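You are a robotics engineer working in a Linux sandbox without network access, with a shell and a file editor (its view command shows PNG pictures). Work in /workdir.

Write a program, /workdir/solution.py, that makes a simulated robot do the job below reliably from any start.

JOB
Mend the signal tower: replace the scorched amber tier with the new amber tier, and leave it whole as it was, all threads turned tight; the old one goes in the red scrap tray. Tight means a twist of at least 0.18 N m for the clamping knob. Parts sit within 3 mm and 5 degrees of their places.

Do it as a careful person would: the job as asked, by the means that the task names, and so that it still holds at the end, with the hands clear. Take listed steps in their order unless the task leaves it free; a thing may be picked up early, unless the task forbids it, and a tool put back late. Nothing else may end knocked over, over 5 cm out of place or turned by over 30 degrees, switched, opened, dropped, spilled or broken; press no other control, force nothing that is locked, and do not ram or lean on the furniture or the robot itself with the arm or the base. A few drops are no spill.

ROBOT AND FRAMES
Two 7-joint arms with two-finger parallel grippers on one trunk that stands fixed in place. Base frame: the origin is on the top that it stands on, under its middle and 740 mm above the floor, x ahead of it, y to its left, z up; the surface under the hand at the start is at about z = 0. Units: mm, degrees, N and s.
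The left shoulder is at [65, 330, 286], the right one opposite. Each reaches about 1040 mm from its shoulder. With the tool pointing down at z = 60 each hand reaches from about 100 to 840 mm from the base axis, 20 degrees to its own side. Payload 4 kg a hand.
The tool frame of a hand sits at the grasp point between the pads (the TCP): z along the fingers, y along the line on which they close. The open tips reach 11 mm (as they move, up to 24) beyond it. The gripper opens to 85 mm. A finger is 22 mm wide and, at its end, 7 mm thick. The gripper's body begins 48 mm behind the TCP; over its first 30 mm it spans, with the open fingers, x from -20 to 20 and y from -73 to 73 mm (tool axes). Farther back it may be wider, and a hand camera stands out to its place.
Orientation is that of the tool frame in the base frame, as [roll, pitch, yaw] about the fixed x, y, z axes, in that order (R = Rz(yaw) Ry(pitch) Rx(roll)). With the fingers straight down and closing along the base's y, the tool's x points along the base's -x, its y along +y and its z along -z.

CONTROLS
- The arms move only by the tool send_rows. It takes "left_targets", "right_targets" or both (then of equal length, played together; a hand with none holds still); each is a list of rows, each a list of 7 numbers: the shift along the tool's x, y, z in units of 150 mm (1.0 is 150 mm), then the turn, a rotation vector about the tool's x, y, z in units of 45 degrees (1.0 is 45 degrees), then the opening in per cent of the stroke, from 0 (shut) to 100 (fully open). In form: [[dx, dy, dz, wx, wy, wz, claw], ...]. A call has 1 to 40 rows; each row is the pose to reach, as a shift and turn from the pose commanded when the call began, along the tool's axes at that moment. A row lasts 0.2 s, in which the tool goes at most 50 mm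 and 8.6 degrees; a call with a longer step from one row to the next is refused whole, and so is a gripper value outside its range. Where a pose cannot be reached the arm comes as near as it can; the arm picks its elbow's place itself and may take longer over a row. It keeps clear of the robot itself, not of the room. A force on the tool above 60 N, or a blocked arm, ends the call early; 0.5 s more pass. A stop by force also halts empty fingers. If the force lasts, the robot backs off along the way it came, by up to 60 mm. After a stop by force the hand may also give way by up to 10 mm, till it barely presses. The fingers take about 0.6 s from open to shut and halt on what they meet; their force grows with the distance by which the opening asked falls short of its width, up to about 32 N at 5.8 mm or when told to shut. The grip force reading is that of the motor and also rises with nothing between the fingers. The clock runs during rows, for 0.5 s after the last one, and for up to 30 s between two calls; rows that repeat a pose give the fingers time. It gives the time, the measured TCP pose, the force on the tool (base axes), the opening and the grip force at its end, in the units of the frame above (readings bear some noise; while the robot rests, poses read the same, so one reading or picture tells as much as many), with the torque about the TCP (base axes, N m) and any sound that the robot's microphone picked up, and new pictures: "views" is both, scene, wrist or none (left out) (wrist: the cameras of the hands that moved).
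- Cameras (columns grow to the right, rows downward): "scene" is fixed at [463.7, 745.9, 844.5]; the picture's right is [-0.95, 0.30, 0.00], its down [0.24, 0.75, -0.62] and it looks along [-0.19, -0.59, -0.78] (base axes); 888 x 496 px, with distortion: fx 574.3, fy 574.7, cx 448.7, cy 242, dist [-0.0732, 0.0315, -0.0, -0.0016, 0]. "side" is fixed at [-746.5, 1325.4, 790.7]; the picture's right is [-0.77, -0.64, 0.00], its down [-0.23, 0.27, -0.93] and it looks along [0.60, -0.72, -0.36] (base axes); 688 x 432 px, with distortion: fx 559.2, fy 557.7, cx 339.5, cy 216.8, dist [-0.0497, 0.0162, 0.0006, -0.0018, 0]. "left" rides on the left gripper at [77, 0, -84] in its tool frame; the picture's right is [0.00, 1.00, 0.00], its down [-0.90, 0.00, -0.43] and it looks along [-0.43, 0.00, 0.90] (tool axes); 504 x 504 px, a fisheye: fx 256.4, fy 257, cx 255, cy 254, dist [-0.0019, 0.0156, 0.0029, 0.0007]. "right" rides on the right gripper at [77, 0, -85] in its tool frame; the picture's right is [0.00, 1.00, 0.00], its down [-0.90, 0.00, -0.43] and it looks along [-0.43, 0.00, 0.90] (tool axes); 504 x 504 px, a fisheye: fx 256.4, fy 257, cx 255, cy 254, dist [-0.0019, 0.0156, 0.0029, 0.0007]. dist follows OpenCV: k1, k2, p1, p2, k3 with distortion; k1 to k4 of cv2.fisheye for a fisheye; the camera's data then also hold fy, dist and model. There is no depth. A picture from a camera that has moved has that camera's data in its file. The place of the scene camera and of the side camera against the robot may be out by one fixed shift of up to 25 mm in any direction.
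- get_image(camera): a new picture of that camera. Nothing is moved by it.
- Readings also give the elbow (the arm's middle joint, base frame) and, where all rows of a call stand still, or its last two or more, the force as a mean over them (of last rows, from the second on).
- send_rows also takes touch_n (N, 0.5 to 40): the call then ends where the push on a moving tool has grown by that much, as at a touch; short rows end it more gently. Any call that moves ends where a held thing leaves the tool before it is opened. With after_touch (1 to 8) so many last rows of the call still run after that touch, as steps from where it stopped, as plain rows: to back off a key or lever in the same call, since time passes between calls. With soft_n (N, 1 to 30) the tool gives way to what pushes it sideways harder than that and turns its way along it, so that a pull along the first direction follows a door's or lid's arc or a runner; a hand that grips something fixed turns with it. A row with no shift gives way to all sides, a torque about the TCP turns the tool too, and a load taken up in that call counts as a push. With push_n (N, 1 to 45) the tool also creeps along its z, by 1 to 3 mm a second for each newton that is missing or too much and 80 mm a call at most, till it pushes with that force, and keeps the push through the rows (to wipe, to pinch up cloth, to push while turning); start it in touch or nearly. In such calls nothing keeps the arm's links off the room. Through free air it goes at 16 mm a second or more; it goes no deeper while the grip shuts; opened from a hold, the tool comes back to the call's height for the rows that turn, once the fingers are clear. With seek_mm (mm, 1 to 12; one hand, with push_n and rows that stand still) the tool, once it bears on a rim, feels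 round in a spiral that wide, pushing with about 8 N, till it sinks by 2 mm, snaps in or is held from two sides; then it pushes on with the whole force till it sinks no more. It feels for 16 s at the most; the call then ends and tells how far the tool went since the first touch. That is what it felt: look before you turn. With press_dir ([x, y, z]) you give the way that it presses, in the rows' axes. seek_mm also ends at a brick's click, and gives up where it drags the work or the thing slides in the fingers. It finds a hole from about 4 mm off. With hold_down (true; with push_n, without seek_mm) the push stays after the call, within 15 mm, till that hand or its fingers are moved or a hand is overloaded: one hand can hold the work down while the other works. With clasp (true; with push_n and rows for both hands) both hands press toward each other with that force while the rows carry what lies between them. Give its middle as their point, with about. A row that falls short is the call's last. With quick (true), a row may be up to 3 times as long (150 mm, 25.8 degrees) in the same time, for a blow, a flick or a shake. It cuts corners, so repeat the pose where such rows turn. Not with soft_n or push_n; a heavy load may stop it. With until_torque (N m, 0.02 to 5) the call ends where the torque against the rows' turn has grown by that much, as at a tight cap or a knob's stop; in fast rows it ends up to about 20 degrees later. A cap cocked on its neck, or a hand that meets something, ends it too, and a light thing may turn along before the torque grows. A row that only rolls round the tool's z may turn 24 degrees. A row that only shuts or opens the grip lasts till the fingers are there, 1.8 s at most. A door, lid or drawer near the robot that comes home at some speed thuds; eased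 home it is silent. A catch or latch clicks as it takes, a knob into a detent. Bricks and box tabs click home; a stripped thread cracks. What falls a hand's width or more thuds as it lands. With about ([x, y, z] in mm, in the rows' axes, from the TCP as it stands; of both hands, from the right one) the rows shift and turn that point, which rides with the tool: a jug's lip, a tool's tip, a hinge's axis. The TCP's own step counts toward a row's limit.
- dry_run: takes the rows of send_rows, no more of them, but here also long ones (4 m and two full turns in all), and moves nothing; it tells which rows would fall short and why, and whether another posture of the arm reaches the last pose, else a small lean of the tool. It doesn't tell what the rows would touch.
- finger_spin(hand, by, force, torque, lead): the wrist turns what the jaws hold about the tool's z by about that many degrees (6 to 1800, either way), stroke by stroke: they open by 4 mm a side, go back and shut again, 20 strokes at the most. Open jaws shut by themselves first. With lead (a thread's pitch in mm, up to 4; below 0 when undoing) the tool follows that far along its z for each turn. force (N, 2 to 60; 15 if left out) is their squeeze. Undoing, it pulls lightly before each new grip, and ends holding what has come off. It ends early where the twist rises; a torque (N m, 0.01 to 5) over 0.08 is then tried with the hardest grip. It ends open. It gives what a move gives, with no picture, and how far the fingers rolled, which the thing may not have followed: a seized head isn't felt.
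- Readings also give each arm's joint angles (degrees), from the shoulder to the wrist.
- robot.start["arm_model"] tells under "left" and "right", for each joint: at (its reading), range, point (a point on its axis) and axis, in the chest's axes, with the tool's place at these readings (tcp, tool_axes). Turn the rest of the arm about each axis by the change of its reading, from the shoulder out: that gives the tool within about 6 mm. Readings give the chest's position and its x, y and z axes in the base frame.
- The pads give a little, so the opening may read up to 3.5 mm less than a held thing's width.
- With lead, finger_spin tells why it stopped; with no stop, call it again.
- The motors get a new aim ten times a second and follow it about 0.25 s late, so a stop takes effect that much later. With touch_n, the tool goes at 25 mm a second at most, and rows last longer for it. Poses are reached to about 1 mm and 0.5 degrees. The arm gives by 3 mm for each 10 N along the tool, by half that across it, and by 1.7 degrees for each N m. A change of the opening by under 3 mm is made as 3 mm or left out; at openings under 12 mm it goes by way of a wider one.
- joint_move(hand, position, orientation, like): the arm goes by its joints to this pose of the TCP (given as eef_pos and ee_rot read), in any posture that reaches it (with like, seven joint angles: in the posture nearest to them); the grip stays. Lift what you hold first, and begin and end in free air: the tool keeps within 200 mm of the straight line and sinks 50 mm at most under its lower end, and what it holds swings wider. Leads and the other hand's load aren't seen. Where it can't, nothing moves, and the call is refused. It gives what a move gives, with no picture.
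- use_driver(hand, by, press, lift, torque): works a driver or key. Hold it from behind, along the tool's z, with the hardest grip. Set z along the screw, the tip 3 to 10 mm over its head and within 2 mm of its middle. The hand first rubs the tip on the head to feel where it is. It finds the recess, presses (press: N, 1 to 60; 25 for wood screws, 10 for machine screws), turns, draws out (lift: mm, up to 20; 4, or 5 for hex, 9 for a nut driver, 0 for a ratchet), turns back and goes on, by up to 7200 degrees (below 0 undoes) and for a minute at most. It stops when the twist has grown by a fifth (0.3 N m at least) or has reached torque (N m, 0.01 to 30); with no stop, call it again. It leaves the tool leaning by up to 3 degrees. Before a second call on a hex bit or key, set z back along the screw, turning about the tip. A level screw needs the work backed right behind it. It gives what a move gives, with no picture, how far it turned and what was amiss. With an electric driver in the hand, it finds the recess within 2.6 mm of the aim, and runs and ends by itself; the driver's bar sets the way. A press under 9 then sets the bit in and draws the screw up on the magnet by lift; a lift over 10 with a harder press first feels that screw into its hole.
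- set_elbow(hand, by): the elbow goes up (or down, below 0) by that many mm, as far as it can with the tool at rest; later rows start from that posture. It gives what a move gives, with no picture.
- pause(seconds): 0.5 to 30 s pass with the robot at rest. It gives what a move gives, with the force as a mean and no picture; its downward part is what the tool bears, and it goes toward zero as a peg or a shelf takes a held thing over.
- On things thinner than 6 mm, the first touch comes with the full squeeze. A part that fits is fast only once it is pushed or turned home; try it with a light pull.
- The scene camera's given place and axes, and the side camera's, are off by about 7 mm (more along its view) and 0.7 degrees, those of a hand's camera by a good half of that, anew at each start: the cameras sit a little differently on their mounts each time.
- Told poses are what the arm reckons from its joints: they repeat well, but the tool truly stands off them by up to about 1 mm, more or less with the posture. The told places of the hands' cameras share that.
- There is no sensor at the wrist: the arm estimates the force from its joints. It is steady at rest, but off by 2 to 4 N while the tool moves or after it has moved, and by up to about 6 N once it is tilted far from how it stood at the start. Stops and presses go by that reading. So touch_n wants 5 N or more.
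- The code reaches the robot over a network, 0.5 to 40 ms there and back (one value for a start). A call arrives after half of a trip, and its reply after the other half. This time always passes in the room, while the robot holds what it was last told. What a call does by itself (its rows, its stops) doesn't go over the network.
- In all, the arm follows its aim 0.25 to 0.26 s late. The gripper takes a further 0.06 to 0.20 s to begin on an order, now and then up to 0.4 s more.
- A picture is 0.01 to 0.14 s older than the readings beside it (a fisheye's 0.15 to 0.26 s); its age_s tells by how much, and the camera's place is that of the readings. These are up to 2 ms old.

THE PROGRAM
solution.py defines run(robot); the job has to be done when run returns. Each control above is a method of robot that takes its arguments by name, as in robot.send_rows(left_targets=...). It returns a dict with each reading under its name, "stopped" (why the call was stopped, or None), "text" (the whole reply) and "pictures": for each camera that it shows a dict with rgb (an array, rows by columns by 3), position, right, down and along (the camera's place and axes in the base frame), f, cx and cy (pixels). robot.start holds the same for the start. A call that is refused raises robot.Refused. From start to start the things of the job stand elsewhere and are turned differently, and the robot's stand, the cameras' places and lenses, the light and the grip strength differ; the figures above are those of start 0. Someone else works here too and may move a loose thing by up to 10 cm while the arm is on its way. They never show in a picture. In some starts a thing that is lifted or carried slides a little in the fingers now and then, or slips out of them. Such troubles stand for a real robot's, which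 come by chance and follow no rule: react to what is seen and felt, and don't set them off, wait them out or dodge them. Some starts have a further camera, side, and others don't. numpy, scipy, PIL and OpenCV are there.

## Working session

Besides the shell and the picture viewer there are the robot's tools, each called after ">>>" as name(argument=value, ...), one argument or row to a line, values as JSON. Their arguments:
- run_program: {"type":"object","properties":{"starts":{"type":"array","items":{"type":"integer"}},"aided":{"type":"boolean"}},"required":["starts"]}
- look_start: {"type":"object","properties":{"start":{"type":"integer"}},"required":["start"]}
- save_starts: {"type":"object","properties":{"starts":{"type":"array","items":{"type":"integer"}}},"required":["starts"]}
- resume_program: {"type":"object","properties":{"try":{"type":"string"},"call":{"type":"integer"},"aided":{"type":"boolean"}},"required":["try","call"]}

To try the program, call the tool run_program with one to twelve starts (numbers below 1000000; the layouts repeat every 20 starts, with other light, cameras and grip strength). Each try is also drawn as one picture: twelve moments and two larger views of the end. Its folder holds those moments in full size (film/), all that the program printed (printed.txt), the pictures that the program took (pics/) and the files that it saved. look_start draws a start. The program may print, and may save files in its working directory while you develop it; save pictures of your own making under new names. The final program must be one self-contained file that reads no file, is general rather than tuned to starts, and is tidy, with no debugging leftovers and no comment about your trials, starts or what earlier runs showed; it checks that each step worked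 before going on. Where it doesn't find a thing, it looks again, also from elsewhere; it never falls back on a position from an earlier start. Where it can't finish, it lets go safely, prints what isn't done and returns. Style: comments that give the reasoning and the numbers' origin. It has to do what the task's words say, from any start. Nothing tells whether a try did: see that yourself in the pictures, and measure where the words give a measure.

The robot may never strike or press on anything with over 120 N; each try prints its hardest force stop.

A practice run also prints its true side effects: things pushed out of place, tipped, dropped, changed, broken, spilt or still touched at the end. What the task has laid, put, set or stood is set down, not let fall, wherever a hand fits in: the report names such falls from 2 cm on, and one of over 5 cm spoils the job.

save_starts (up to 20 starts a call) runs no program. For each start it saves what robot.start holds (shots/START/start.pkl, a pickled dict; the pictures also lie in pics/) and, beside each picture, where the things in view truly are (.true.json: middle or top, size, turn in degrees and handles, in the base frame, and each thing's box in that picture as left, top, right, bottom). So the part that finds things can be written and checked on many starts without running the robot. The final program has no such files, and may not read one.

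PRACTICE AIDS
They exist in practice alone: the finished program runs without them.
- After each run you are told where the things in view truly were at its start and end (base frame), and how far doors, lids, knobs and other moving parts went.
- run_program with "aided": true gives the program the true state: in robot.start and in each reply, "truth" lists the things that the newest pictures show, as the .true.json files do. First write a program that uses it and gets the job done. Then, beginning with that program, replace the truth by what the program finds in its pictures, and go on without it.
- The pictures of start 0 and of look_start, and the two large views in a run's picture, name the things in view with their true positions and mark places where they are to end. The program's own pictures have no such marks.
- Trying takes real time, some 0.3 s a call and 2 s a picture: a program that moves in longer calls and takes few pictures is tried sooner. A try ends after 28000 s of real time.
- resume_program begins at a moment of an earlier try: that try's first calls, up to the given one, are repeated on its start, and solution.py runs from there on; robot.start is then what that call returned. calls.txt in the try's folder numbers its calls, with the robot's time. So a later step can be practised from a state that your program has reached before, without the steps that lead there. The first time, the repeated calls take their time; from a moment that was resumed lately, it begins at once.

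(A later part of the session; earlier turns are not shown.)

```bash
cd /workdir; sed -n 1,560p sol4.py
```

```text
"""Mend the signal tower: swap the scorched amber tier for the new one.

The tower is a stack on a fixed threaded rod, clamped by a knob. The left hand
unscrews the knob, parks knob, buzzer and red tier on the table, sets the
scorched tier into the scrap tray, threads the new tier and the parked parts
back on and tightens the knob. It is guided by its own camera: every part is a
turned shape, so its edges are circles of known size that can be fitted to a
picture. Each part is looked for again after every move, and the move is
repeated until the part is seen where it belongs. One that slips out of the
fingers and topples is stood up again first.

Units are mm, degrees, N and N m; places are in the base frame. The "foot" of a
part is the middle of its underside.
"""
import copy

import cv2
import numpy as np
from scipy.optimize import least_squares
from scipy.spatial.transform import Rotation

UP = np.array([0.0, 0.0, 1.0])
SHOULDER = np.array([60.0, 330.0, 286.0])   # left shoulder, from the arm model
UPPER_ARM, FOREARM, WRIST = 421.0, 314.0, 309.5   # link lengths, the same source

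# Sizes of the work, measured in the hand camera's pictures.
ROD_TIP = 167.0
PLATE_RADIUS = 72.0                 # half the diagonal of the tower's square plate
TRAY_HALF = np.array([75.0, 65.0])  # half the tray's outer length and width
TRAY_WALL, TRAY_RIM, TRAY_FLOOR = 6.0, 30.0, 4.0

CARRY = 225.0       # TCP height at which a held part passes 30 mm over the rod
HIGH = 380.0        # TCP height from which the camera takes in the whole work area
HOME_YAW = -90.0    # leaves the last joint room to turn either way at the tower
YAWS = range(-450, 90, 10)
TIGHT = 0.18        # the least twist that the job asks for
TWIST_NOISE = 0.1   # scatter of the arm's estimate of a twist
TRIES = 10          # for each move of a part

# To stand a toppled part up, the hand swings from the one lean to the other.
# Beyond them the camera or the wrist would come within 30 mm of the table.
BACK_LEAN, FORWARD_LEAN = -35.0, 50.0

# Places that the hand looks from when it seeks something; between them they
# show all of the table that the left arm reaches.
LOOKOUTS = [(340, 170), (340, 300), (340, 20), (400, 440), (200, -80), (460, -100)]

# The table as a grid of 5 mm cells.
CELL = 5.0
CELLS = np.stack(np.meshgrid(np.arange(-50, 751, CELL), np.arange(-350, 801, CELL), 0.0,
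                             indexing='ij'), -1)[:, :, 0]


class Trouble(Exception):
    """A step went wrong in a way that another try may put right."""


class OutOfReach(Trouble):
    """The arm did not get to a pose, or would not."""


class Unfinished(Exception):
    """The job cannot go on."""


def unit(v):
    return v / (np.linalg.norm(v, axis=-1, keepdims=True) + 1e-9)


def turn(rotvec):
    return Rotation.from_rotvec(rotvec, degrees=True).as_matrix()


def at(place, z):
    return np.array([place[0], place[1], z], float)


def apart(a, b):
    """Distance between places as seen from above."""
    return np.linalg.norm(np.asarray(a)[..., :2] - np.asarray(b)[..., :2], axis=-1)


def attitude(yaw, lean):
    """Tool axes with the fingers down and the wrist leaning toward the direction yaw."""
    return Rotation.from_euler('ZY', [yaw, lean], degrees=True).as_matrix() * [-1, 1, -1]


def bearing(place):
    return np.degrees(np.arctan2(place[1] - SHOULDER[1], place[0] - SHOULDER[0]))


def ring(count):
    angles = np.arange(count) * 2 * np.pi / count
    return np.c_[np.cos(angles), np.sin(angles), np.zeros(count)]


def peaks(scores, places, count, spacing):
    """The best few scores with their places, no two of which lie close together."""
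    for _ in range(min(count, len(places))):
        best = scores.argmax()
        yield scores[best], places[best]
        scores = np.where(apart(places, places[best]) < spacing, -2, scores)


# ---------------------------------------------------------------- the parts

DARK, MID, BRIGHT = -1, 0, 1    # tone of a face, against the table's grey


class Shape:
    """A turned shape, as points along its circular edges.

    The profile runs from the middle of the underside round to the middle of
    the top, as (radius, height, tone of the face that follows).
    """

    def __init__(self, profile, least_likeness, least_support):
        corners = np.array(profile, float)
        self.radius, self.height = corners[:, :2].max(0)
        self.least_likeness, self.least_support = least_likeness, least_support
        self.middle = corners[corners[:, 0] > self.radius - 0.5, 1].mean() * UP     # of its widest band
        self.axes, self.tilt, self.heading = np.eye(3), 0, 0
        slopes = unit(np.diff(corners[:, :2], axis=0))
        points, tangents, normals, tones, circles = [], [], [], [], []
        for i in range(1, len(corners) - 1):
            radius, height = corners[i, :2]
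            for out in ring(max(12, int(48 * radius / self.radius))):
                points.append(radius * out + height * UP)
                tangents.append(np.cross(UP, out))
                normals.append([out * rise - UP * run for run, rise in slopes[i - 1:i + 1]])
                tones.append(corners[i - 1:i + 1, 2])
                circles.append(i)
        self.points, self.tangents, self.normals, self.tones, self.circles = map(
            np.array, (points, tangents, normals, tones, circles))

    def tipped(self, rotvec):
        """The same shape, turned about its foot."""
        shape, rotation = copy.copy(self), turn(rotvec)
        shape.points, shape.tangents, shape.normals, shape.middle, shape.axes = (
            vectors @ rotation.T for vectors in (self.points, self.tangents, self.normals, self.middle, self.axes))
        return shape

    def poses(self, *tilts):
        """The shape as it may lie on the table, its top tilted by one of these
        angles toward any heading. Its foot is then the point under its middle."""
        for tilt in tilts:
            for heading in range(0, 360, 15) if tilt % 180 else [0]:
                shape = self.tipped(tilt * turn(heading * UP)[:, 1])
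                foot = at(shape.middle, shape.points[:, 2].min())
                shape.points, shape.middle = shape.points - foot, shape.middle - foot
                shape.tilt, shape.heading = tilt, heading
                yield shape


# A tier has a coloured wall between two black bands and a black top with two
# gold contact rings. The buzzer is grey, with a bevel and a dark bore. Of the
# black knob only the head shows from above. The two limits are what a match
# has to score; fewer edges show on the plain grey and the plain black part.
TIER = Shape([(0, 0, DARK), (27.8, 0.6, DARK), (27.8, 4, MID), (27.8, 31.6, DARK),
              (27.85, 35.7, DARK), (21.15, 35.7, BRIGHT), (19, 35.7, DARK),
              (14.1, 35.7, BRIGHT), (12, 35.7, DARK), (0, 35.7, DARK)], 0.6, 0.5)
BUZZER = Shape([(0, 4, DARK), (5.25, 0, MID), (28, 0, MID), (28, 13, MID),
                (26.2, 15.8, MID), (5.25, 15.8, DARK), (0, 12, DARK)], 0.4, 0.38)
KNOB_HEAD = [(16, 11.3, DARK), (16, 22, DARK), (14.2, 25, DARK), (0, 25, DARK)]
KNOB_BOSS = [(0, 3, DARK), (3, 0, DARK), (8.7, 0, DARK), (8.7, 11.3, DARK)]
KNOB = Shape([(0, 11.3, DARK)] + KNOB_HEAD, 0.45, 0.3)

# How they may lie after a fall. A tier is the same either way up. The knob can
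# also rest on the rims of its boss and its head, which tilts it by 57 degrees.
POSES = {TIER: list(TIER.poses(0, 90)),
         BUZZER: list(BUZZER.poses(0, 180)),
         KNOB: list(Shape(KNOB_BOSS + KNOB_HEAD, 0.65, 0.3).poses(0, 57, 90, 180))}


class Part:
    """A loose part of the tower.

    seat is the height of its foot on the tower, and hold the height of the TCP
    over its foot in the grip: as low as the fingertips, which reach 20 to 24 mm
    beyond the TCP, can go without meeting what it stands on. At the tower the
    hand has to lean by lean, give or take leeway.
    """

    def __init__(self, name, shape, colour, seat, hold, lean=0.0, leeway=45.0):
        self.name, self.shape, self.colour = name, shape, colour
        self.seat, self.hold, self.lean, self.leeway = seat, hold, lean, leeway
        self.foot = None        # where it was last seen or put
        self.dropped = False    # whether it may have toppled since it was last gripped
        self.pose = shape       # how it was last seen to lie


# ---------------------------------------------------------------- seeing

class View:
    """One picture of the hand camera, and what can be measured in it."""

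    def __init__(self, picture, hand, mount):
        self.told_eye = np.array(picture['position'])
        self.told_axes = np.c_[picture['right'], picture['down'], picture['along']]
        self.focal = np.array([picture['f'], picture['fy']])
        self.centre = np.array([picture['cx'], picture['cy']])
        self.bend = [*picture['dist'][::-1], 1]
        self.tool, self.tool_axes, self.gap = hand.place, hand.axes, hand.width
        self.set_mount(mount)

        rgb = picture['rgb'].astype(np.float32)
        self.size = np.array(rgb.shape[1::-1])
        self.rgb = cv2.GaussianBlur(rgb, (0, 0), 0.7)
        # Most of the picture above the fingers is table, which serves as grey.
        self.grey = np.median(rgb[40:280, 90:-90].reshape(-1, 3), 0)
        # Gradients of the logarithm are the same in light and in shade.
        soft = cv2.GaussianBlur(np.log(rgb + 20), (0, 0), 1.0)
        gx, gy = (cv2.Sobel(soft, -1, dx, 1 - dx, scale=1 / 8) for dx in (1, 0))
        xx, yy, xy = (cv2.GaussianBlur(a.mean(2), (0, 0), 0.8) for a in (gx * gx, gy * gy, gx * gy))
        self.rough = cv2.dilate(np.sqrt(xx + yy), np.ones((3, 3)))
        # The direction of each edge as a doubled angle; it fades to nothing
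        # under 2 % a pixel, which is the level of grain and soft shadows.
        self.grain = np.dstack([xx - yy, 2 * xy]) / (xx + yy + 0.02 ** 2)[..., None]
        # The way in which it gets brighter, at full length only on edges as strong as a black part's.
        self.brighter = np.dstack([gx.mean(2), gy.mean(2)]) / np.sqrt(xx + yy + 0.12 ** 2)[..., None]

    def set_mount(self, mount):
        """Correct the told camera pose by a shift and a turn in its own axes."""
        self.eye = self.told_eye + self.told_axes @ mount[:3]
        self.axes = self.told_axes @ turn(mount[3:])

    def pixels(self, points):
        """Project through the fisheye lens."""
        local = (points - self.eye) @ self.axes
        off_axis = np.hypot(local[..., 0], local[..., 1]) + 1e-9
        angle = np.arctan2(off_axis, local[..., 2])
        scale = angle * np.polyval(self.bend, angle ** 2) / off_axis
        return local[..., :2] * scale[..., None] * self.focal + self.centre

    def shows(self, points, pixels):
        """Which points lie in the lens's circle and off the gripper's image."""
        seen = (np.all((pixels > 5) & (pixels < self.size - 6), -1)
                & (np.linalg.norm(pixels - self.centre, axis=-1) < 0.52 * self.size[0]))
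        eye = (self.eye - self.tool) @ self.tool_axes
        ray = (points - self.eye) @ self.tool_axes
        tip = np.interp(self.gap, [32, 56, 85], [24, 20, 11])
        for face in (12, -12):      # the two flat faces of the 22 mm wide fingers
            share = (face - eye[0]) / np.minimum(ray[..., 0], -1e-6)
            y, z = eye[1] + share * ray[..., 1], eye[2] + share * ray[..., 2]
            seen &= (z > tip + 2) | ((np.abs(y) < self.gap / 2 - 2) & (z > -42))
        return seen

    def lookup(self, image, pixels):
        index = np.clip(np.rint(pixels), 0, self.size - 1).astype(int)
        return image[index[..., 1], index[..., 0]]

    def sample(self, image, points):
        """An image's values at these points, and which of them are in view."""
        pixels = self.pixels(points)
        return self.lookup(image, pixels), self.shows(points, pixels)

    def outline(self, shape, foot, stride=1):
        """The edge points of an upright shape in the picture: pixel, direction
        across the edge, sign of the change of tone that way, and visibility."""
        points = foot[..., None, :] + shape.points[::stride]
        facing = np.einsum('...ik,ijk->...ij', unit(self.eye - points), shape.normals[::stride]) > 0.08
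        pixels = self.pixels(points)
        along = unit(self.pixels(points + 0.5 * shape.tangents[::stride]) - pixels)
        tones = facing * shape.tones[::stride]      # past a hidden face lies the table
        return (pixels, along[..., ::-1] * [1, -1], np.sign(tones[..., 1] - tones[..., 0]),
                facing.any(-1) & self.shows(points, pixels))

    def likeness(self, shape, feet):
        """For each foot, how well the picture's edges run along the shape's (-1 to 1)."""
        scores = []
        for batch in np.array_split(feet, len(feet) // 2000 + 1):
            pixels, across, _, seen = self.outline(shape, batch, stride=2)
            nx, ny = across[..., 0], across[..., 1]
            grain = self.lookup(self.grain, pixels)
            agree = grain[..., 0] * (nx * nx - ny * ny) + grain[..., 1] * 2 * nx * ny
            scores.append((agree * seen).sum(-1) / np.maximum(seen.sum(-1), 0.3 * seen.shape[-1]))
        return np.concatenate(scores)

    def silhouette(self, shape, feet):
        """For feet that lie close together, how well a black shape's silhouette fits (0 to 1)."""
        middles, foot = feet + shape.middle, feet.mean(0)
        pixels = self.pixels(foot + shape.points) - self.pixels(foot + shape.middle)
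        drawing = np.zeros((400, 400), np.uint8)
        for circle in range(1, shape.circles.max()):
            band = pixels[np.isin(shape.circles, (circle, circle + 1))]
            cv2.fillConvexPoly(drawing, cv2.convexHull(np.rint(band + 200).astype(np.int32)), 1)
        contour = cv2.findContours(drawing, cv2.RETR_EXTERNAL, cv2.CHAIN_APPROX_NONE)[0][0][:, 0] - 200
        outward = unit(np.roll(contour, 2, 0) - np.roll(contour, -2, 0))[:, ::-1] * [1, -1]
        nearness = 1 / np.linalg.norm(middles - self.eye, axis=1)
        contours = self.pixels(middles)[:, None] + contour * (nearness / nearness.mean())[:, None, None]
        return (self.lookup(self.brighter, contours) * outward).sum(-1).mean(-1)

    def edges(self, shape, foot, reach):
        """Seek each visible edge point within so many pixels across its edge."""
        pixels, across, rise, seen = self.outline(shape, foot)
        steps = np.arange(-reach - 1, reach + 1.01, 0.5)
        lines = (pixels[:, None] + steps[:, None] * across[:, None]).astype(np.float32)
        colour = cv2.remap(self.rgb, lines, None, cv2.INTER_CUBIC)
        change = colour[:, 2:] - colour[:, :-2]
        # Where the tones tell which side is brighter, only that sign counts;
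        # red and green carry the contrast of gold, amber and red against black.
        strength = np.where(rise[:, None] == 0, np.sqrt((change ** 2).mean(-1)),
                            rise[:, None] * (change @ [0.6, 0.4, 0]))
        before, here, after = strength[:, :-2], strength[:, 1:-1], strength[:, 2:]
        steps = steps[2:-2]
        merit = (((here >= before) & (here > after)) * np.sqrt(np.maximum(here, 0))
                 * np.exp(-0.5 * (steps / reach) ** 2))
        best = np.arange(len(merit)), merit.argmax(1)
        a, b, c = before[best], here[best], after[best]
        weight = np.clip((b - 1.5) / 4, 0, 1) * (merit[best] > 0)   # grain makes about 1.5 levels
        shift = (weight > 0) * (steps[best[1]] + 0.25 * (a - c) / np.minimum(a - 2 * b + c, -1e-6))
        return seen, (pixels + shift[:, None] * across)[seen], across[seen], weight[seen]

    def fit(self, shape, foot, free, hinge=np.zeros(3)):
        """Pull the shape onto the picture's edges, by shifts along the free
        axes and by tipping it about the hinge.

        Gives the foot, the tilt and the support: the share of edge points that are met.
        """
        steps = np.eye(len(free) + 1)
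        x = np.zeros(len(steps))

        def posed(x):
            return shape.tipped(x[-1] * hinge), foot + x[:-1] @ free

        def misfit(x):
            tipped, place = posed(x)
            return ((self.pixels(place + tipped.points[seen]) - found) * across).sum(-1)

        for reach in (4, 3, 2, 2):
            seen, found, across, weight = self.edges(*posed(x), reach)
            for _ in range(3):
                error = misfit(x)
                slope = np.stack([(misfit(x + 0.01 * step) - error) / 0.01 for step in steps], 1)
                trusted = slope.T * weight / (1 + (4 * error / reach) ** 2)
                # A weak spring to the start steadies what the edges leave open.
                x = x - np.linalg.solve(trusted @ slope + 0.1 * steps, trusted @ error + 0.1 * x)
        return posed(x)[1], x[-1], (weight * (np.abs(misfit(x)) < 0.8)).sum() / max(len(weight), 20)

    def has_colour(self, part, shape, foot):
        """Whether nothing in the picture speaks against this part's colours."""
        out = ring(36) @ shape.axes.T
        core, seen = self.sample(self.rgb, foot + shape.middle + 0.6 * shape.radius * out)
        if seen.sum() < 8:
            return False
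        tone = np.median(core[seen, 2]) / self.grey[2]    # in blue, where gold is dark too
        if part.colour == 'grey':
            return tone > 0.55      # the hand's shadow takes it down to 0.7
        if part.colour == 'black':
            return tone < 0.8       # glare takes it up to 0.65
        points = foot + shape.middle + shape.radius * out
        wall, seen = self.sample(self.rgb, points)
        seen &= (unit(self.eye - points) * out).sum(1) > 0.15
        if seen.sum() < 4:      # seen from straight above
            return True
        red, green, blue = np.median(wall[seen], 0) / self.grey
        # Amber's green lies about halfway between its blue and its red; red's is level with its blue.
        return red > 1.1 * blue and (green - blue > 0.2 * (red - blue)) == (part.colour == 'amber')

    def match(self, part, feet, free):
        """The best of these feet that passes as the part once it is fitted, or None."""
        shape, passed = part.shape, []
        for score, foot in peaks(self.likeness(shape, feet), feet, 4, 15):
            if score > shape.least_likeness:
                foot, _, support = self.fit(shape, foot, free)
                if support > shape.least_support and self.has_colour(part, shape, foot):
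                    passed.append((score + support, tuple(foot)))
        return np.array(max(passed)[1]) if passed else None

    def match_dropped(self, part, feet):
        """The same for a part that may lie any way up; its pose is noted too."""
        poses, passed = POSES[part.shape], []
        # With so many poses it pays to leave out the places where the picture is blank.
        busy = cv2.blur((self.rough > 0.04).astype(np.float32), (41, 41))
        feet = feet[self.sample(busy, feet + part.shape.middle)[0] > 0.02]
        # The knob's circles hardly show when it lies, and its flutes run across them.
        judge = self.silhouette if part.colour == 'black' else self.likeness
        for _, place in peaks(np.max([self.likeness(pose, feet) for pose in poses], 0), feet, 6, 25):
            near = around(place, 15, 15, 0, 1.5)
            scores = np.array([judge(pose, near) for pose in poses])
            for i in np.argsort(scores.max(1))[-6:]:
                foot, veer, support = self.fit(poses[i], near[scores[i].argmax()], LEVEL, UP)
                pose = poses[i].tipped(veer * UP)
                pose.heading += veer
                score = max(scores[i].max(), judge(pose, foot[None])[0])
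                if score > pose.least_likeness and support > 0.3 and self.has_colour(part, pose, foot):
                    # A near tie goes to the upright pose.
                    passed.append((score + 0.4 * support + 0.03 * (pose.tilt == 0), foot, pose))
        _, foot, part.pose = max(passed, key=lambda match: match[0], default=(0, None, part.pose))
        return foot


ANY_WAY, LEVEL = np.eye(3), np.eye(3)[:2]   # the axes along which a fit may shift


def around(place, x, y, z, step):
    """A grid of places within these distances of a place."""
    spans = [np.arange(-(span // step), span // step + 1) * step for span in (x, y, z)]
    return place + np.stack(np.meshgrid(*spans), -1).reshape(-1, 3)


class Tray:
    """The scrap tray: a red rectangle on the table."""

    def __init__(self, middle, angle):
        self.middle, self.angle = middle, angle

    def outside(self, places):
        """How far places lie outside its outline (below 0: inside)."""
        local = ((places - self.middle) @ turn(self.angle * UP))[..., :2]
        return (np.abs(local) - TRAY_HALF).max(-1)

    @staticmethod
    def seen_in(view):
        # Only cells of its footprint look red both at table and at rim height.
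        red, seen = True, True
        for z in (0, TRAY_RIM):
            colour, shown = view.sample(view.rgb, CELLS + z * UP)
            colour = colour / view.grey
            red, seen = red & (colour[..., 0] > 1.5 * colour[..., 1:].max(-1)), seen & shown
        votes = np.where(seen, np.where(red, 1, -0.5), 0).astype(np.float32)
        patch = CELLS[:49, :49]
        best = (0.5, None)      # half of it has to show; a tier in it hides a sixth
        for angle in range(0, 180, 6):
            distance = Tray(patch[24, 24], angle).outside(patch)
            inside, border = distance < 0, (distance > 5) & (distance < 20)
            score = cv2.filter2D(votes, -1, (inside / inside.sum()).astype(np.float32),
                                 borderType=cv2.BORDER_CONSTANT)
            score -= cv2.filter2D(np.maximum(votes, 0), -1, (border / border.sum()).astype(np.float32),
                                  borderType=cv2.BORDER_CONSTANT)
            if score.max() > best[0]:
                best = score.max(), Tray(CELLS.reshape(-1, 3)[score.argmax()], angle)
        return best[1]


# ---------------------------------------------------------------- moving

class Hand:
    """One hand, moved by place, yaw and lean.

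    Rows are reckoned from the measured pose, so that a short last move takes
    out the millimetre by which a long one may miss.
    """

    def __init__(self, robot, side):
        self.robot, self.side, self.reply = robot, side, robot.start
        self.yaw, self.lean, self.opening = 0.0, 0.0, 85.0
        self.load = None    # the part that it holds

    @property
    def place(self):
        return np.array(self.reply[self.side + '_eef_pos'])

    @property
    def axes(self):
        return Rotation.from_euler('xyz', self.reply[self.side + '_ee_rot'], degrees=True).as_matrix()

    @property
    def width(self):
        return self.reply[self.side + '_gripper_width']

    @property
    def twist(self):
        """Torque against a clockwise turn, as seen from above."""
        return self.reply[self.side + '_torque'][2]

    def pose(self):
        """Measured place, yaw and lean; the yaw counts on past half turns."""
        axes = self.axes
        yaw = np.degrees(np.arctan2(-axes[0, 1], axes[1, 1]))
        yaw += 360 * np.round((self.yaw - yaw) / 360)
        return np.r_[self.place, yaw, np.degrees(np.arctan2(axes[2, 0], -axes[2, 2]))]

    def note(self, reply):
        """Take in a reply's readings and check that the load is still there."""
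        self.reply = reply
        part = self.load
        # A toppled part may be held by its faces.
        if part and self.width < (part.shape.height - 4 if part.pose.tilt else 2 * part.shape.radius - 10):
            self.load, part.dropped = None, True
            raise Trouble('it is not between the fingers')
        return reply['stopped']

    def path(self, goals, step):
        """Poses through these goals, step mm apart. Turns are spaced like a full
        row's 8.6 degrees in 50 mm, but never slower than 7.5 degrees a row."""
        poses = [self.pose()]
        for goal in goals:
            change = goal - poses[-1]
            count = max(np.linalg.norm(change[:3]) / step, np.linalg.norm(change[3:]) / max(7.5, step / 5.8))
            poses.extend(np.linspace(poses[-1], goal, int(count) + 2)[1:])
        return poses[1:]

    def rows(self, poses):
        place, axes = self.place, self.axes
        rows = [[*(pose[:3] - place) @ axes / 150,
                 *Rotation.from_matrix(axes.T @ attitude(*pose[3:])).as_rotvec(degrees=True) / 45,
                 100 * self.opening / 85] for pose in poses]
        return {self.side + '_targets': np.array(rows).tolist()}

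    def go(self, place, yaw=None, lean=None, step=40, **options):
        """Move in a straight line. Tells whether a touch_n ended the move."""
        goal = np.r_[place, self.yaw if yaw is None else yaw, self.lean if lean is None else lean]
        while True:
            poses = self.path([goal], step)
            stretch = poses[:22]    # less than half a turn
            self.yaw, self.lean = stretch[-1][3:]
            stopped = self.note(self.robot.send_rows(**self.rows(stretch), **options))
            if stopped and 'touch_n' in options:
                return True
            miss = self.pose() - stretch[-1]
            if stopped or np.linalg.norm(miss[:3]) > 6 or np.linalg.norm(miss[3:]) > 3:
                self.yaw, self.lean = self.pose()[3:]
                raise Trouble(stopped) if stopped else OutOfReach('the arm fell short')
            if len(stretch) == len(poses):
                return False

    def rise(self, z=CARRY):
        """Go straight up, and lift the elbow, which each roll of the hand swings aside."""
        if self.place[2] < z - 3:
            self.go(at(self.place, z), step=25)
            self.note(self.robot.set_elbow(hand=self.side, by=300))

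    def route(self, place, yaw, lean):
        """Goals that lead up, and across to over a place. Wide turns are made upright,
        as the elbow cannot fold enough for a hand that leans toward the shoulder."""
        start = np.r_[at(self.place, max(CARRY, self.place[2])), self.yaw, self.lean]
        end = np.r_[at(place, max(CARRY, place[2])), yaw, lean]
        if abs(yaw - self.yaw) > 60 and (lean or self.lean):
            return [start, np.r_[start[:4], 0], np.r_[end[:4], 0], end]
        return [start, end]

    def travel(self, place, yaw, lean):
        """Go over everything on the table to a place at carrying height or above."""
        self.rise()
        for goal in self.route(place, yaw, lean)[1:]:
            self.go(goal[:3], *goal[3:])

    def reaches(self, place, yaw, lean):
        """Whether the arm can travel to over this pose and go down to it."""
        poses = self.path(self.route(place, yaw, lean) + [np.r_[place, yaw, lean]], 90)
        return 'every row is in reach' in self.robot.dry_run(**self.rows(poses))['text']

    def grip(self, opening):
        self.opening = opening
        self.note(self.robot.send_rows(**{self.side + '_targets': [[0] * 6 + [100 * opening / 85]]}))

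    def release(self):
        self.load = None
        self.grip(min(self.width + 20, 85))

    def is_held_fast(self):
        """Pull gently upward. The arm's own give takes up 5 mm, and the stop comes late."""
        return self.go(self.place + 14 * UP, step=2.5, touch_n=14)

    def spin(self, **options):
        """finger_spin, after which the last joint tells how the wrist is wound."""
        stopped = self.note(self.robot.finger_spin(hand=self.side, **options))
        self.yaw = bearing(self.place) - 180 - self.reply[self.side + '_joint angles'][6]
        self.yaw, self.opening = self.pose()[3], self.width
```

```bash
cd /workdir; sed -n 560,1185p sol4.py
```

```text
        self.yaw, self.opening = self.pose()[3], self.width
        return stopped

    def straighten(self, place):
        """Go high over a place by the joints, into the posture with the elbow
        straight up and the wrist wound for HOME_YAW. The lean stays, and with
        it a held part stays upright."""
        self.rise(HIGH)
        place = at(place, HIGH)
        wrist = place + WRIST * UP - SHOULDER
        span = np.linalg.norm(wrist)
        elbow = np.degrees(np.arccos((span ** 2 - UPPER_ARM ** 2 - FOREARM ** 2) / (2 * UPPER_ARM * FOREARM)))
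        shoulder = np.degrees(np.arccos(wrist[2] / span) - np.arccos(
            (span ** 2 + UPPER_ARM ** 2 - FOREARM ** 2) / (2 * UPPER_ARM * span)))
        like = [-bearing(place), shoulder, 0, elbow, 0, 180 - shoulder - elbow, bearing(place) - 180 - HOME_YAW]
        reply = self.robot.joint_move(hand=self.side, position=place.tolist(),
                                      orientation=[180, -self.lean, HOME_YAW + 180], like=np.array(like).tolist())
        self.yaw = HOME_YAW
        self.note(reply)


def hand_spheres(opening):
    """Balls (x, y, z, radius in the tool frame) that cover the hand: fingertips,
    finger links, gripper body, wrist with its joint, and the camera with its bracket."""
    balls = [(0, side * (opening / 2 + out), z, radius) for side in (-1, 1)
             for out, z, radius in ((5, 8, 12), (5, -8, 12), (12, -28, 15))]
    balls += [(0, y, -65, 21) for y in (-53, -26, 0, 26, 53)]
    balls += [(0, 0, z, 46) for z in range(-115, -280, -40)] + [(0, 0, -WRIST, 75)]
    return np.array(balls + [(85, 0, -100, 28), (65, 25, -165, 28), (65, -25, -165, 28)])


# ---------------------------------------------------------------- the job

class Job:
    def __init__(self, robot):
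        self.robot = robot
        self.hand = Hand(robot, 'left')
        # The knob is spun about the tool's own axis, so the hand has to be upright.
        self.knob = Part('clamping knob', KNOB, 'black', seat=160, hold=27, leeway=2)
        self.buzzer = Part('buzzer', BUZZER, 'grey', seat=144, hold=22.5)
        self.red = Part('red tier', TIER, 'red', seat=108, hold=27)
        # Over the amber tier's seat the rod stands too high for the gripper's
        # body, so those tiers are gripped with the hand leaning out of its way.
        # At 42 degrees the camera then looks straight down on them.
        self.old = Part('scorched amber tier', TIER, 'amber', seat=72, hold=25, lean=42, leeway=15)
        self.new = Part('new amber tier', TIER, 'amber', seat=72, hold=25, lean=42, leeway=15)
        self.parts = [self.knob, self.buzzer, self.red, self.old, self.new]
        self.mount = np.zeros(6)    # how the hand camera truly sits against its told pose
        self.sightings = []         # of the tower's top, to work out the mount and the rod's place
        self.rod = None
        self.tray = None
        self.bare = np.zeros(CELLS.shape[:2], bool)
        self.blocked = []           # place, yaw and lean of grips on which the hand met something
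        self.held_at = None         # the held part's foot, in the tool's frame
        self.tight = False

    # ------------------------------------------------------------ looking

    def look(self):
        # Pictures are up to 0.26 s old, so the arm has to have settled.
        self.hand.note(self.robot.pause(seconds=0.5))
        return View(self.robot.get_image(camera='left')['pictures']['left'], self.hand, self.mount)

    def look_from(self, place, yaw=HOME_YAW, lean=0.0):
        self.hand.travel(place, yaw, lean)
        return self.look()

    def lookouts(self):
        for place in LOOKOUTS:
            if self.hand.reaches(at(place, HIGH), HOME_YAW, 0):
                yield self.look_from(at(place, HIGH))

    def find_tower(self):
        """Find the knob on the buzzer at the same place in two views. The
        leaflet's drawings of them lie at other heights, so they part between views."""
        views, found = [], []
        feet = around(at((350, 250), self.knob.seat), 250, 350, 0, 3)
        for view in self.lookouts():
            views.append(view)
            scores = (view.likeness(KNOB, feet)
                      + view.likeness(BUZZER, feet + (self.buzzer.seat - self.knob.seat) * UP))
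            fresh = [(score, foot) for score, foot in peaks(scores, feet, 6, 20)
                     if view.has_colour(self.knob, KNOB, foot)]
            pairs = [(a + b, *(p + q) / 2) for a, p in found for b, q in fresh if apart(p, q) < 12]
            if pairs and max(pairs)[0] > 2 * (KNOB.least_likeness + BUZZER.least_likeness):
                self.rod = at(max(pairs)[1:], 0)
                return views
            found += fresh
        raise Unfinished('the tower was not found')

    def calibrate(self, view, part, foot):
        """Add a sighting of a seated part, and solve for the camera's mount and
        the rod's place so that all sightings meet at the parts' known heights."""
        top = foot + part.shape.height * UP
        self.sightings.append((view.told_eye, view.told_axes, (top - view.eye) @ view.axes,
                               part.seat + part.shape.height))

        def misfits(x):
            errors = [x[:3] / 5, x[3:6] / 0.6]      # how far such a camera's mount tends to be off
            for eye, axes, local, height in self.sightings:
                error = x[:3] + turn(x[3:6]) @ local - (at(x[6:], height) - eye) @ axes
                distance, ray = np.linalg.norm(local), unit(local)
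                along = error @ ray
                # Bearings are as good as the arm's readings; range comes from size and is worse.
                errors += [(error - along * ray) / (0.3 + 0.002 * distance), [along / (distance / 110) ** 2]]
            return np.concatenate(errors)

        x = least_squares(misfits, np.r_[self.mount, self.rod[:2]], loss='soft_l1', f_scale=2).x
        self.mount, self.rod = x[:6], at(x[6:], 0)
        view.set_mount(self.mount)

    def survey(self):
        """Find tower, tray and new tier, calibrate the camera and map the bare table."""
        views = self.find_tower()
        # Views from three sides fix the camera's offset across the tool, and
        # the two shifted ones give the parallax for its offset along the view.
        for shift, yaw in ((0, -90), (80, -180), (-80, -180), (0, -270), (0, -200)):
            view = self.look_from(at(self.rod + [0, shift, 0], CARRY), yaw)
            foot = view.match(self.knob, around(at(self.rod, self.knob.seat), 16, 16, 16, 2), ANY_WAY)
            if foot is not None:
                self.calibrate(view, self.knob, foot)
            views.append(view)
        if len(self.sightings) < 3:
            raise Unfinished('the knob was not seen well enough to grip it')
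        for part in (self.knob, self.buzzer, self.red, self.old):
            part.foot = at(self.rod, part.seat)

        for view in views:
            view.set_mount(self.mount)
            self.map_table(view)
        more = self.lookouts()
        while self.tray is None or self.new.foot is None:
            view = views.pop() if views else next(more, None)
            if view is None:
                raise Unfinished('the new tier was not found' if self.tray else 'the scrap tray was not found')
            self.map_table(view)
            self.tray = self.tray or Tray.seen_in(view)
            if self.new.foot is None:
                self.new.foot = self.on_table(view, self.new, self.rod, 450)
        # They stand on bare table; heights() puts them in wherever they are.
        self.bare |= (apart(CELLS, self.new.foot) < 65) | (self.tray.outside(CELLS) < 35)

    def map_table(self, view):
        """The largest stretch without edges in a view is bare table."""
        rough, seen = view.sample(view.rough, CELLS)
        smooth = (seen & (rough < 0.02)).astype(np.uint8)
        labels = cv2.connectedComponents(smooth, connectivity=4)[1]
        near = labels[(labels > 0) & (apart(CELLS, self.rod) < 250)]
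        if len(near):
            self.bare |= labels == np.bincount(near).argmax()
        self.bare |= apart(CELLS, self.rod) < PLATE_RADIUS + 15

    def clutter(self):
        """For each cell, how deep it lies in what is not known to be bare table."""
        return CELL * cv2.distanceTransform((~self.bare).astype(np.uint8), cv2.DIST_L2, 3)

    def loose(self, besides=None):
        """The parts that are known to stand off the tower."""
        return [part for part in self.parts if part is not besides and part is not self.hand.load
                and part.foot is not None and not self.is_on_rod(part)]

    def is_on_rod(self, part):
        return apart(part.foot, self.rod) < 10

    def on_rod(self, view, part):
        """The part's foot if it is the top of the tower; a knob may stand 6 mm up its thread."""
        play = 3 * (part is self.knob)
        return view.match(part, around(at(self.rod, part.seat + play), 3, 3, play, 1), ANY_WAY)

    def stack_top(self):
        """Height of what stands round the rod; the tiers under the amber one stay on."""
        return max([self.old.seat] + [part.seat + part.shape.height for part in self.parts
                                      if part.foot is not None and self.is_on_rod(part)])

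    def in_view(self, view, part, feet):
        """At which of these feet the part would show, from not too far aside. The
        tower, the load and the other parts hide the table, and their bores look like a knob."""
        screens = [(at(self.rod, z), 32) for z in np.arange(18, self.stack_top(), 18)]
        screens += [(other.foot + other.shape.height / 2 * UP, other.shape.radius + 4)
                    for other in self.loose(besides=part)]
        if self.hand.load:
            screens.append((view.tool - 10 * UP, self.hand.load.shape.radius + 10))
        middles = feet + part.shape.height / 2 * UP
        rays = unit(middles - view.eye)
        clear = view.shows(middles, view.pixels(middles)) & ((rays[..., 2] < -0.6) | (apart(feet, view.eye) < 150))
        for middle, radius in screens:
            clear &= np.linalg.norm(np.cross(rays, middle - view.eye), axis=-1) > radius
        return clear

    def on_table(self, view, part, middle, reach):
        """The part's foot if it stands within reach of that place."""
        feet = around(at(middle, 0), reach, reach, 0, 3 if reach > 20 else 1.5)
        cell = np.rint((feet - CELLS[0, 0])[:, :2] / CELL).astype(int)
        cell = np.clip(cell, 0, np.array(self.bare.shape) - 1)
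        # Deep in the clutter lies the leaflet, with its drawings of the parts.
        feet = feet[(self.clutter()[cell[:, 0], cell[:, 1]] < 40) & (apart(feet, middle) <= reach)
                    & (apart(feet, self.rod) > 45) & self.in_view(view, part, feet)]
        if self.tray:
            feet[self.tray.outside(feet) < 0, 2] = TRAY_FLOOR
        return view.match_dropped(part, feet) if part.dropped else view.match(part, feet, LEVEL)

    def take_stock(self, view):
        """Follow whatever has been moved; what this view hides is taken to be where it was."""
        self.tray = Tray.seen_in(view) or self.tray
        for part in self.loose():
            if self.in_view(view, part, part.foot):
                foot = self.on_table(view, part, part.foot, 120)
                part.foot = part.foot if foot is None else foot

    def find(self, part):
        """See where the part is now: first where it should be, then from elsewhere."""
        def views():
            if self.is_on_rod(part):
                yield self.look_from(at(self.rod, CARRY), HOME_YAW, part.lean), 450
            else:
                yield self.look_from(at(part.foot, CARRY), *self.plan_grip(part, part.foot)[1:]), 130
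            for yaw in (HOME_YAW, HOME_YAW - 150):
                yield self.look_from(at(self.rod, CARRY + 40), yaw), 450
            for view in self.lookouts():
                yield view, 450

        self.hand.rise()
        self.hand.opening = 85
        for view, reach in views():
            self.tray = Tray.seen_in(view) or self.tray
            foot = self.on_rod(view, part) if apart(view.tool, self.rod) < 20 else None
            if foot is None:
                foot = self.on_table(view, part, part.foot, reach)
            else:
                part.pose = part.shape
                if part is not self.knob:
                    self.calibrate(view, part, foot)
            if foot is not None:
                part.foot = foot
                return
        raise Unfinished(f'the {part.name} was not found standing anywhere')

    def in_hand(self, view=None):
        """The held part's foot and its tilt: it can slide between the pads and
        turn about the line on which they close."""
        view, part = view or self.look(), self.hand.load
        hinge = view.tool_axes[:, 1]
        last = view.tool + view.tool_axes @ self.held_at
        feet = last + around(np.zeros(3), 12, 1.5, 18, 1.5) @ [np.cross(hinge, UP), hinge, UP]
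        # Shadow and the fingers can leave its range in doubt; then the least slide wins.
        scores = view.likeness(part.shape, feet) - 0.005 * np.linalg.norm(feet - last, axis=1)
        foot, tilt, _ = view.fit(part.shape, feet[scores.argmax()], ANY_WAY, hinge)
        self.held_at = (foot - view.tool) @ view.tool_axes
        return foot, tilt

    # ------------------------------------------------------------ planning

    def heights(self, besides):
        """How high things stand on each cell. Unknown things are taken to rise
        steeply from their edges: the leaflet leans back, and cables are thin."""
        heights = np.minimum(3 * self.clutter(), 300)
        heights[apart(CELLS, self.rod) < PLATE_RADIUS] = 10
        heights[apart(CELLS, self.rod) < 36] = self.stack_top()
        heights[apart(CELLS, self.rod) < 8] = max(self.stack_top(), ROD_TIP)
        heights[np.abs(self.tray.outside(CELLS) + TRAY_WALL / 2) < TRAY_WALL] = TRAY_RIM
        for part in self.loose(besides):
            heights[apart(CELLS, part.foot) < part.shape.radius + 2] = part.foot[2] + part.pose.points[:, 2].max()
        return heights

    def clearest(self, part, choices):
        """Of these choices (cost, place, yaw, lean), the pose in reach that best
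        keeps the hand clear of everything round the part, at little cost."""
        heights = self.heights(part)
        cells, heights = CELLS[heights > 0], heights[heights > 0]
        balls = hand_spheres(2 * part.shape.radius + 20)

        def merit(choice):
            cost, place, *grip = choice
            middles = place + balls[:, :3] @ attitude(*grip).T
            near = apart(cells, middles.mean(0)) < 280
            gaps = np.hypot(apart(middles[:, None], cells[near]), np.maximum(middles[:, 2:] - heights[near], 0))
            clearance = (gaps - balls[:, 3:]).min(initial=20)
            failed = sum(apart(place, other) < 20 and np.abs(np.subtract(grip, pose)).max() < 25
< truncated lines 279-301 >
... top. Any other at least gets it into the open."""
        pose = part.pose
        # Its middle goes 10 mm beyond the TCP, so that the fingertips stay off the table in the end too.
        place = part.foot + max(part.hold + 3, pose.middle[2] + 9) * UP
        period = 10 if pose.tilt == 180 else 180 if part.shape is TIER else 360
        return self.clearest(part, [
            (15 * (lean == 0) + 30 * ((veer - 180) % period != 0),
             at(place - 10 * attitude(pose.heading + veer, lean)[:, 2], place[2]), pose.heading + veer, lean)
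            for veer in range(-900, 90, min(period, 90)) for lean in (BACK_LEAN, 0.0)])

    def room(self, besides):
        """For each cell, the distance to the nearest thing on the table."""
        free = (self.heights(besides) == 0) & (self.tray.outside(CELLS) > 0)
        return CELL * cv2.distanceTransform(free.astype(np.uint8), cv2.DIST_L2, 3)

    def free_spot(self, part):
        """A spot near the tower with room for the open hand (75 mm to each side)."""
        room, span = self.room(part), apart(CELLS, SHOULDER)
        merit = np.minimum(room, 75) - 0.15 * apart(CELLS, self.rod) + 0.1 * np.minimum(span, 350)
        # An upright hand gets down to the table only from 290 mm off the shoulder.
        merit[(room < 40) | (span < 300) | (span > 600)] = -np.inf
        if merit.max() == -np.inf:
            raise Unfinished('there is no room to put the parts down')
        return CELLS.reshape(-1, 3)[merit.argmax()].copy()

    # ------------------------------------------------------------ handling

    def take(self, part):
        """Grip the part where it was found and lift it to carrying height."""
        self.hand.opening = 2 * part.shape.radius + 20
        if self.is_on_rod(part):
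            self.reach_tower(part)
        else:
            self.reach_table(part)
        threaded = part is self.knob and self.is_on_rod(part)
        # A knob that stands high may only be resting on the rod's tip.
        free = (not threaded or part.foot[2] > part.seat + 4) and self.lift(part)
        if threaded and not free:
            self.unscrew()
            free = self.lift(part)
        if not free:
            raise Trouble('it does not come away')
        self.hand.rise()

    def lift(self, part):
        """Grip the part, and tell whether it comes away."""
        hand = self.hand
        hand.load, self.held_at, part.dropped = part, -part.hold * UP @ hand.axes, part.pose.tilt > 0
        hand.grip(0)
        if hand.width > 2 * part.shape.radius + 3:
            hand.release()
            raise Trouble('the fingers met something else')
        if hand.is_held_fast():
            hand.release()
        return hand.load is part

    def reach_tower(self, part):
        hand = self.hand
        height = part.seat + part.hold
        hand.travel(at(self.rod, CARRY), HOME_YAW - 110 * (part is self.knob), part.lean)
        hand.go(at(self.rod, min(height + 40, CARRY)), step=25)
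        if hand.go(at(self.rod, height), step=5, touch_n=10):
            raise Trouble('the fingers met something on the way down')
        view = self.look()
        foot = self.on_rod(view, part)
        if foot is not None and (part is not self.knob or foot[2] < part.seat + 3):
            self.calibrate(view, part, foot)
        hand.go(at(self.rod, height))

    def reach_table(self, part):
        """Close in on a loose part, looking at each stage whether it is still there."""
        hand, pose = self.hand, part.pose
        place, yaw, lean = self.plan_grip(part, part.foot)
        hold = place - part.foot
        hand.travel(at(place, CARRY), yaw, lean)
        for above, slack in ((60, 10), (0, 4)):
            for _ in range(4):
                options = dict(step=25) if above else dict(step=5, touch_n=10)
                if hand.go(part.foot + hold + above * UP, **options):
                    self.blocked.append((part.foot, (yaw, lean)))
                    raise Trouble('the fingers met something on the way down')
                foot = self.on_table(self.look(), part, part.foot, 18)
                if foot is None:
                    raise Trouble('it is no longer where it was')
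                moved, part.foot = apart(foot, part.foot), foot
                if moved > slack or np.linalg.norm(part.pose.axes[:, 2] - pose.axes[:, 2]) > 0.3:
                    raise Trouble('it has moved')
                if moved < 1.5:
                    break

    def unscrew(self):
        # The thread has a 1 mm pitch and about six turns; one call makes two.
        self.tight = False
        for _ in range(8):
            stopped = self.hand.spin(by=-1800, force=25, torque=0.6, lead=-1)
            # It ends shut only on what has come off; after any other stop, a pull will tell.
            if stopped or self.hand.width < 2 * KNOB.radius + 4:
                return
        raise Unfinished('the knob does not come off its thread')

    def bring(self, aim, within, view=None):
        """Bring the held part's foot that near to a place in free air, and lean
        the hand against any tilt beyond the few degrees that right themselves."""
        hand = self.hand
        for _ in range(4):
            foot, tilt = self.in_hand(view)
            lean = hand.lean - tilt * (abs(tilt) > 3.5)
            if apart(foot, aim) < within and abs(foot[2] - aim[2]) < 3 and lean == hand.lean:
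                return
            hand.go(aim - attitude(hand.yaw, lean) @ self.held_at, lean=lean, step=25)
            view = None

    def lower(self, level):
        """Lower the held part until it bears on something, and give its foot then."""
        hand = self.hand
        foot = hand.place + hand.axes @ self.held_at
        # 10 mm too far, as the arm gives before the push is felt.
        if not hand.go(hand.place + (level - 10 - foot[2]) * UP, step=5, touch_n=8):
            raise Trouble('it did not come to bear on anything')
        foot = hand.place + hand.axes @ self.held_at
        # Stopped early, it has either met something or slid down in the fingers.
        return foot if foot[2] < level + 3 else self.in_hand()[0]

    def set_down(self, spot):
        """Stand the held part on a spot, letting go only once it bears on the surface."""
        hand, part = self.hand, self.hand.load
        part.foot = spot
        hand.travel(at(spot, CARRY), *self.plan_grip(part, spot, [hand.lean])[1:])
        view = self.look()
        self.take_stock(view)
        if any(apart(other.foot, spot) < other.shape.radius + 45 for other in self.loose()):
            raise Trouble('something has been put on its spot')
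        # Go fast only to a height that clears any part, and the tray's rim.
        self.bring(at(spot, 55), 5, view)
        foot = self.lower(spot[2])
        if foot[2] > spot[2] + 5:
            raise Trouble('something is under it')
        part.foot = at(foot, spot[2])
        hand.release()

    def swing(self, part):
        """Set a toppled part down with the hand swung forward. That takes it from its head to its
        side, or from there so near to upright that it settles on its foot. The wrist comes low,
        so the spot is chosen together with the yaw."""
        hand = self.hand
        lean = min(hand.lean + part.pose.tilt, FORWARD_LEAN)
        # A hand that leans back, for the next swing, needs 390 mm from the shoulder.
        spots = CELLS[::6, ::6][((self.room(part) > 60) & (np.abs(apart(CELLS, SHOULDER) - 480) < 90))[::6, ::6]]
        place, yaw, lean = self.clearest(part, [(0.03 * apart(spot, self.rod), at(spot, 20), yaw, lean)
                                                for spot in spots for yaw in YAWS[::2]])
        part.foot = at(place, 0)
        hand.travel(at(place, CARRY), yaw, lean)
        hand.go(at(place, 100), step=25)
        if not hand.go(at(place, 5), step=5, touch_n=8):
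            raise Trouble('it did not come to bear on anything')
        if hand.place[2] > 55:      # the largest part on its rim leaves the TCP at 42
            self.blocked.append((place, (yaw, lean)))
            raise Trouble('the hand met something on the way down')
        part.pose = part.shape
        hand.release()

    def park(self, part):
        if part.pose.tilt:
            self.swing(part)
        else:
            self.set_down(self.free_spot(part))

    def scrap(self, part):
        self.take_stock(self.look_from(at(self.rod, CARRY), HOME_YAW, self.hand.lean))
        self.set_down(at(self.tray.middle, TRAY_FLOOR))

    def aims(self):
        """Bring the held part's bore 10 mm over the rod's tip, again and again. A
        bore finds the rod from 2 mm off, so further tries feel round it by that much."""
        hand, part = self.hand, self.hand.load
        part.foot = at(self.rod, part.seat)
        hand.travel(at(self.rod, CARRY), HOME_YAW, hand.lean)
        for offset in [np.zeros(3)] * 2 + list(2 * ring(5)):
            self.bring(at(self.rod + offset, ROD_TIP + 10), 0.6)
            if abs(hand.lean - part.lean) > part.leeway:
                return
            height = hand.place[2]
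            yield
            hand.go(at(hand.place, height), step=10)

    def stack(self, part):
        for _ in self.aims():
            foot = self.lower(part.seat)
            if part.seat + 3 < foot[2] < ROD_TIP - 3:   # on the rod, so it only stuck on the way
                foot = self.lower(part.seat)
            if foot[2] < part.seat + 3:
                return self.hand.release()
        self.park(part)     # for a fresh grip

    def start_thread(self, knob):
        """Before the jaws open for a stroke, the thread has to hold the knob:
        turn it in under a light push, and try it with a pull."""
        hand = self.hand
        for _ in self.aims():
            self.lower(ROD_TIP - 1)
            hand.go(hand.place, HOME_YAW - 220, push_n=5)
            if hand.is_held_fast():
                return True
            hand.go(hand.place, HOME_YAW)
        return False

    def snug(self):
        """Turn the knob on a little with the hardest grip, and tell whether it
        resists as a tight one does. Its twist grows by 0.1 N m in 7 degrees,
        and the pads slip near 0.6 N m, which spares the thread."""
        hand = self.hand
        hand.go(hand.place, HOME_YAW - 110)
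        idle = hand.twist
        hand.grip(0)
        for _ in range(3):
            hand.go(hand.place, hand.yaw - 10)
            # Read at once: the pads relax within a second.
            if hand.twist - idle > TIGHT + TWIST_NOISE:
                print(f'The knob resists with {hand.twist - idle:.2f} N m.')
                return True
        return False

    def screw_on(self, knob):
        hand = self.hand
        if not self.start_thread(knob):
            return self.park(knob)      # for a fresh grip
        hand.go(hand.place - 1 * UP)
        hand.load = None
        turned = 0
        for _ in range(6):
            stopped = hand.spin(by=1800, force=20, torque=TIGHT + 2 * TWIST_NOISE, lead=1)
            turned += hand.reply['fingers rolled']
            if stopped and self.snug():
                # Over five turns are left; a twist that comes much sooner is a crossed thread.
                self.tight = turned > 4 * 360
                break
        hand.release()

    # ------------------------------------------------------------ the steps

    def is_parked(self, part):
        return not self.is_on_rod(part) and self.tray.outside(part.foot) > 0

    def is_scrapped(self, part):
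        return self.tray.outside(part.foot) < -part.shape.radius

    def is_seated(self, part):
        return self.is_on_rod(part) and part.foot[2] < part.seat + 5

    def is_tight(self, knob):
        return self.tight and self.is_seated(knob)

    def move(self, part, put, arrived):
        """Take the part and put it, until it is seen to have arrived."""
        for attempt in range(TRIES + 1):
            try:
                if not self.hand.load:
                    self.find(part)
                    if arrived(part):
                        return
                if attempt < TRIES:
                    if not self.hand.load:
                        self.take(part)
                    (self.park if part.pose.tilt else put)(part)
            except (Trouble, self.robot.Refused) as trouble:
                print(f'{part.name}: {trouble}')
                self.recover(isinstance(trouble, (OutOfReach, self.robot.Refused)))
        raise Unfinished(f'the {part.name} did not get to its place')

    def recover(self, straighten):
        hand = self.hand
        try:
            # Shut fingers may be on the rod, or on a part that is caught on it.
            if hand.opening == 0 and (not hand.load or hand.is_held_fast()):
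                hand.release()
            hand.rise()
            if straighten:
                hand.straighten(self.rod)
        except (Trouble, self.robot.Refused) as trouble:
            print(f'on the way up: {trouble}')

    def prepare(self):
        """Take the right hand out of the left one's way, and go to look."""
        right = Hand(self.robot, 'right')
        right.go((420, -200, 460), -30)
        right.go((330, -520, 450), -70)
        self.hand.note(right.reply)
        self.hand.straighten(LOOKOUTS[0])
        self.survey()

    def let_down(self, part):
        """Lower the held part onto whatever is under it, so that it does not fall."""
        part.foot = self.lower(0)
        self.hand.release()

    def withdraw(self):
        """Set down what is still held, and take the hand up and clear."""
        for put in (self.park, self.park, self.let_down):
            try:
                if self.hand.load:
                    put(self.hand.load)
                return self.hand.rise(HIGH - 50)
            except (Trouble, Unfinished, self.robot.Refused) as trouble:
                print(f'while withdrawing: {trouble}')
                self.recover(True)


def run(robot):
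    job = Job(robot)
    steps = [('take the knob off', job.knob, job.park, job.is_parked),
             ('take the buzzer off', job.buzzer, job.park, job.is_parked),
             ('take the red tier off', job.red, job.park, job.is_parked),
             ('put the scorched tier into the tray', job.old, job.scrap, job.is_scrapped),
             ('put the new amber tier on', job.new, job.stack, job.is_seated),
             ('put the red tier back', job.red, job.stack, job.is_seated),
             ('put the buzzer back', job.buzzer, job.stack, job.is_seated),
             ('screw the knob tight', job.knob, job.screw_on, job.is_tight)]
    try:
        job.prepare()
        while steps:
            job.move(*steps[0][1:])
            steps.pop(0)
        print('The tower is mended, and the scorched tier is in the tray.')
    except (Unfinished, Trouble, robot.Refused) as reason:
        print(f'Stopped: {reason}. Not done: ' + '; '.join(step[0] for step in steps) + '.')
    job.withdraw()
```

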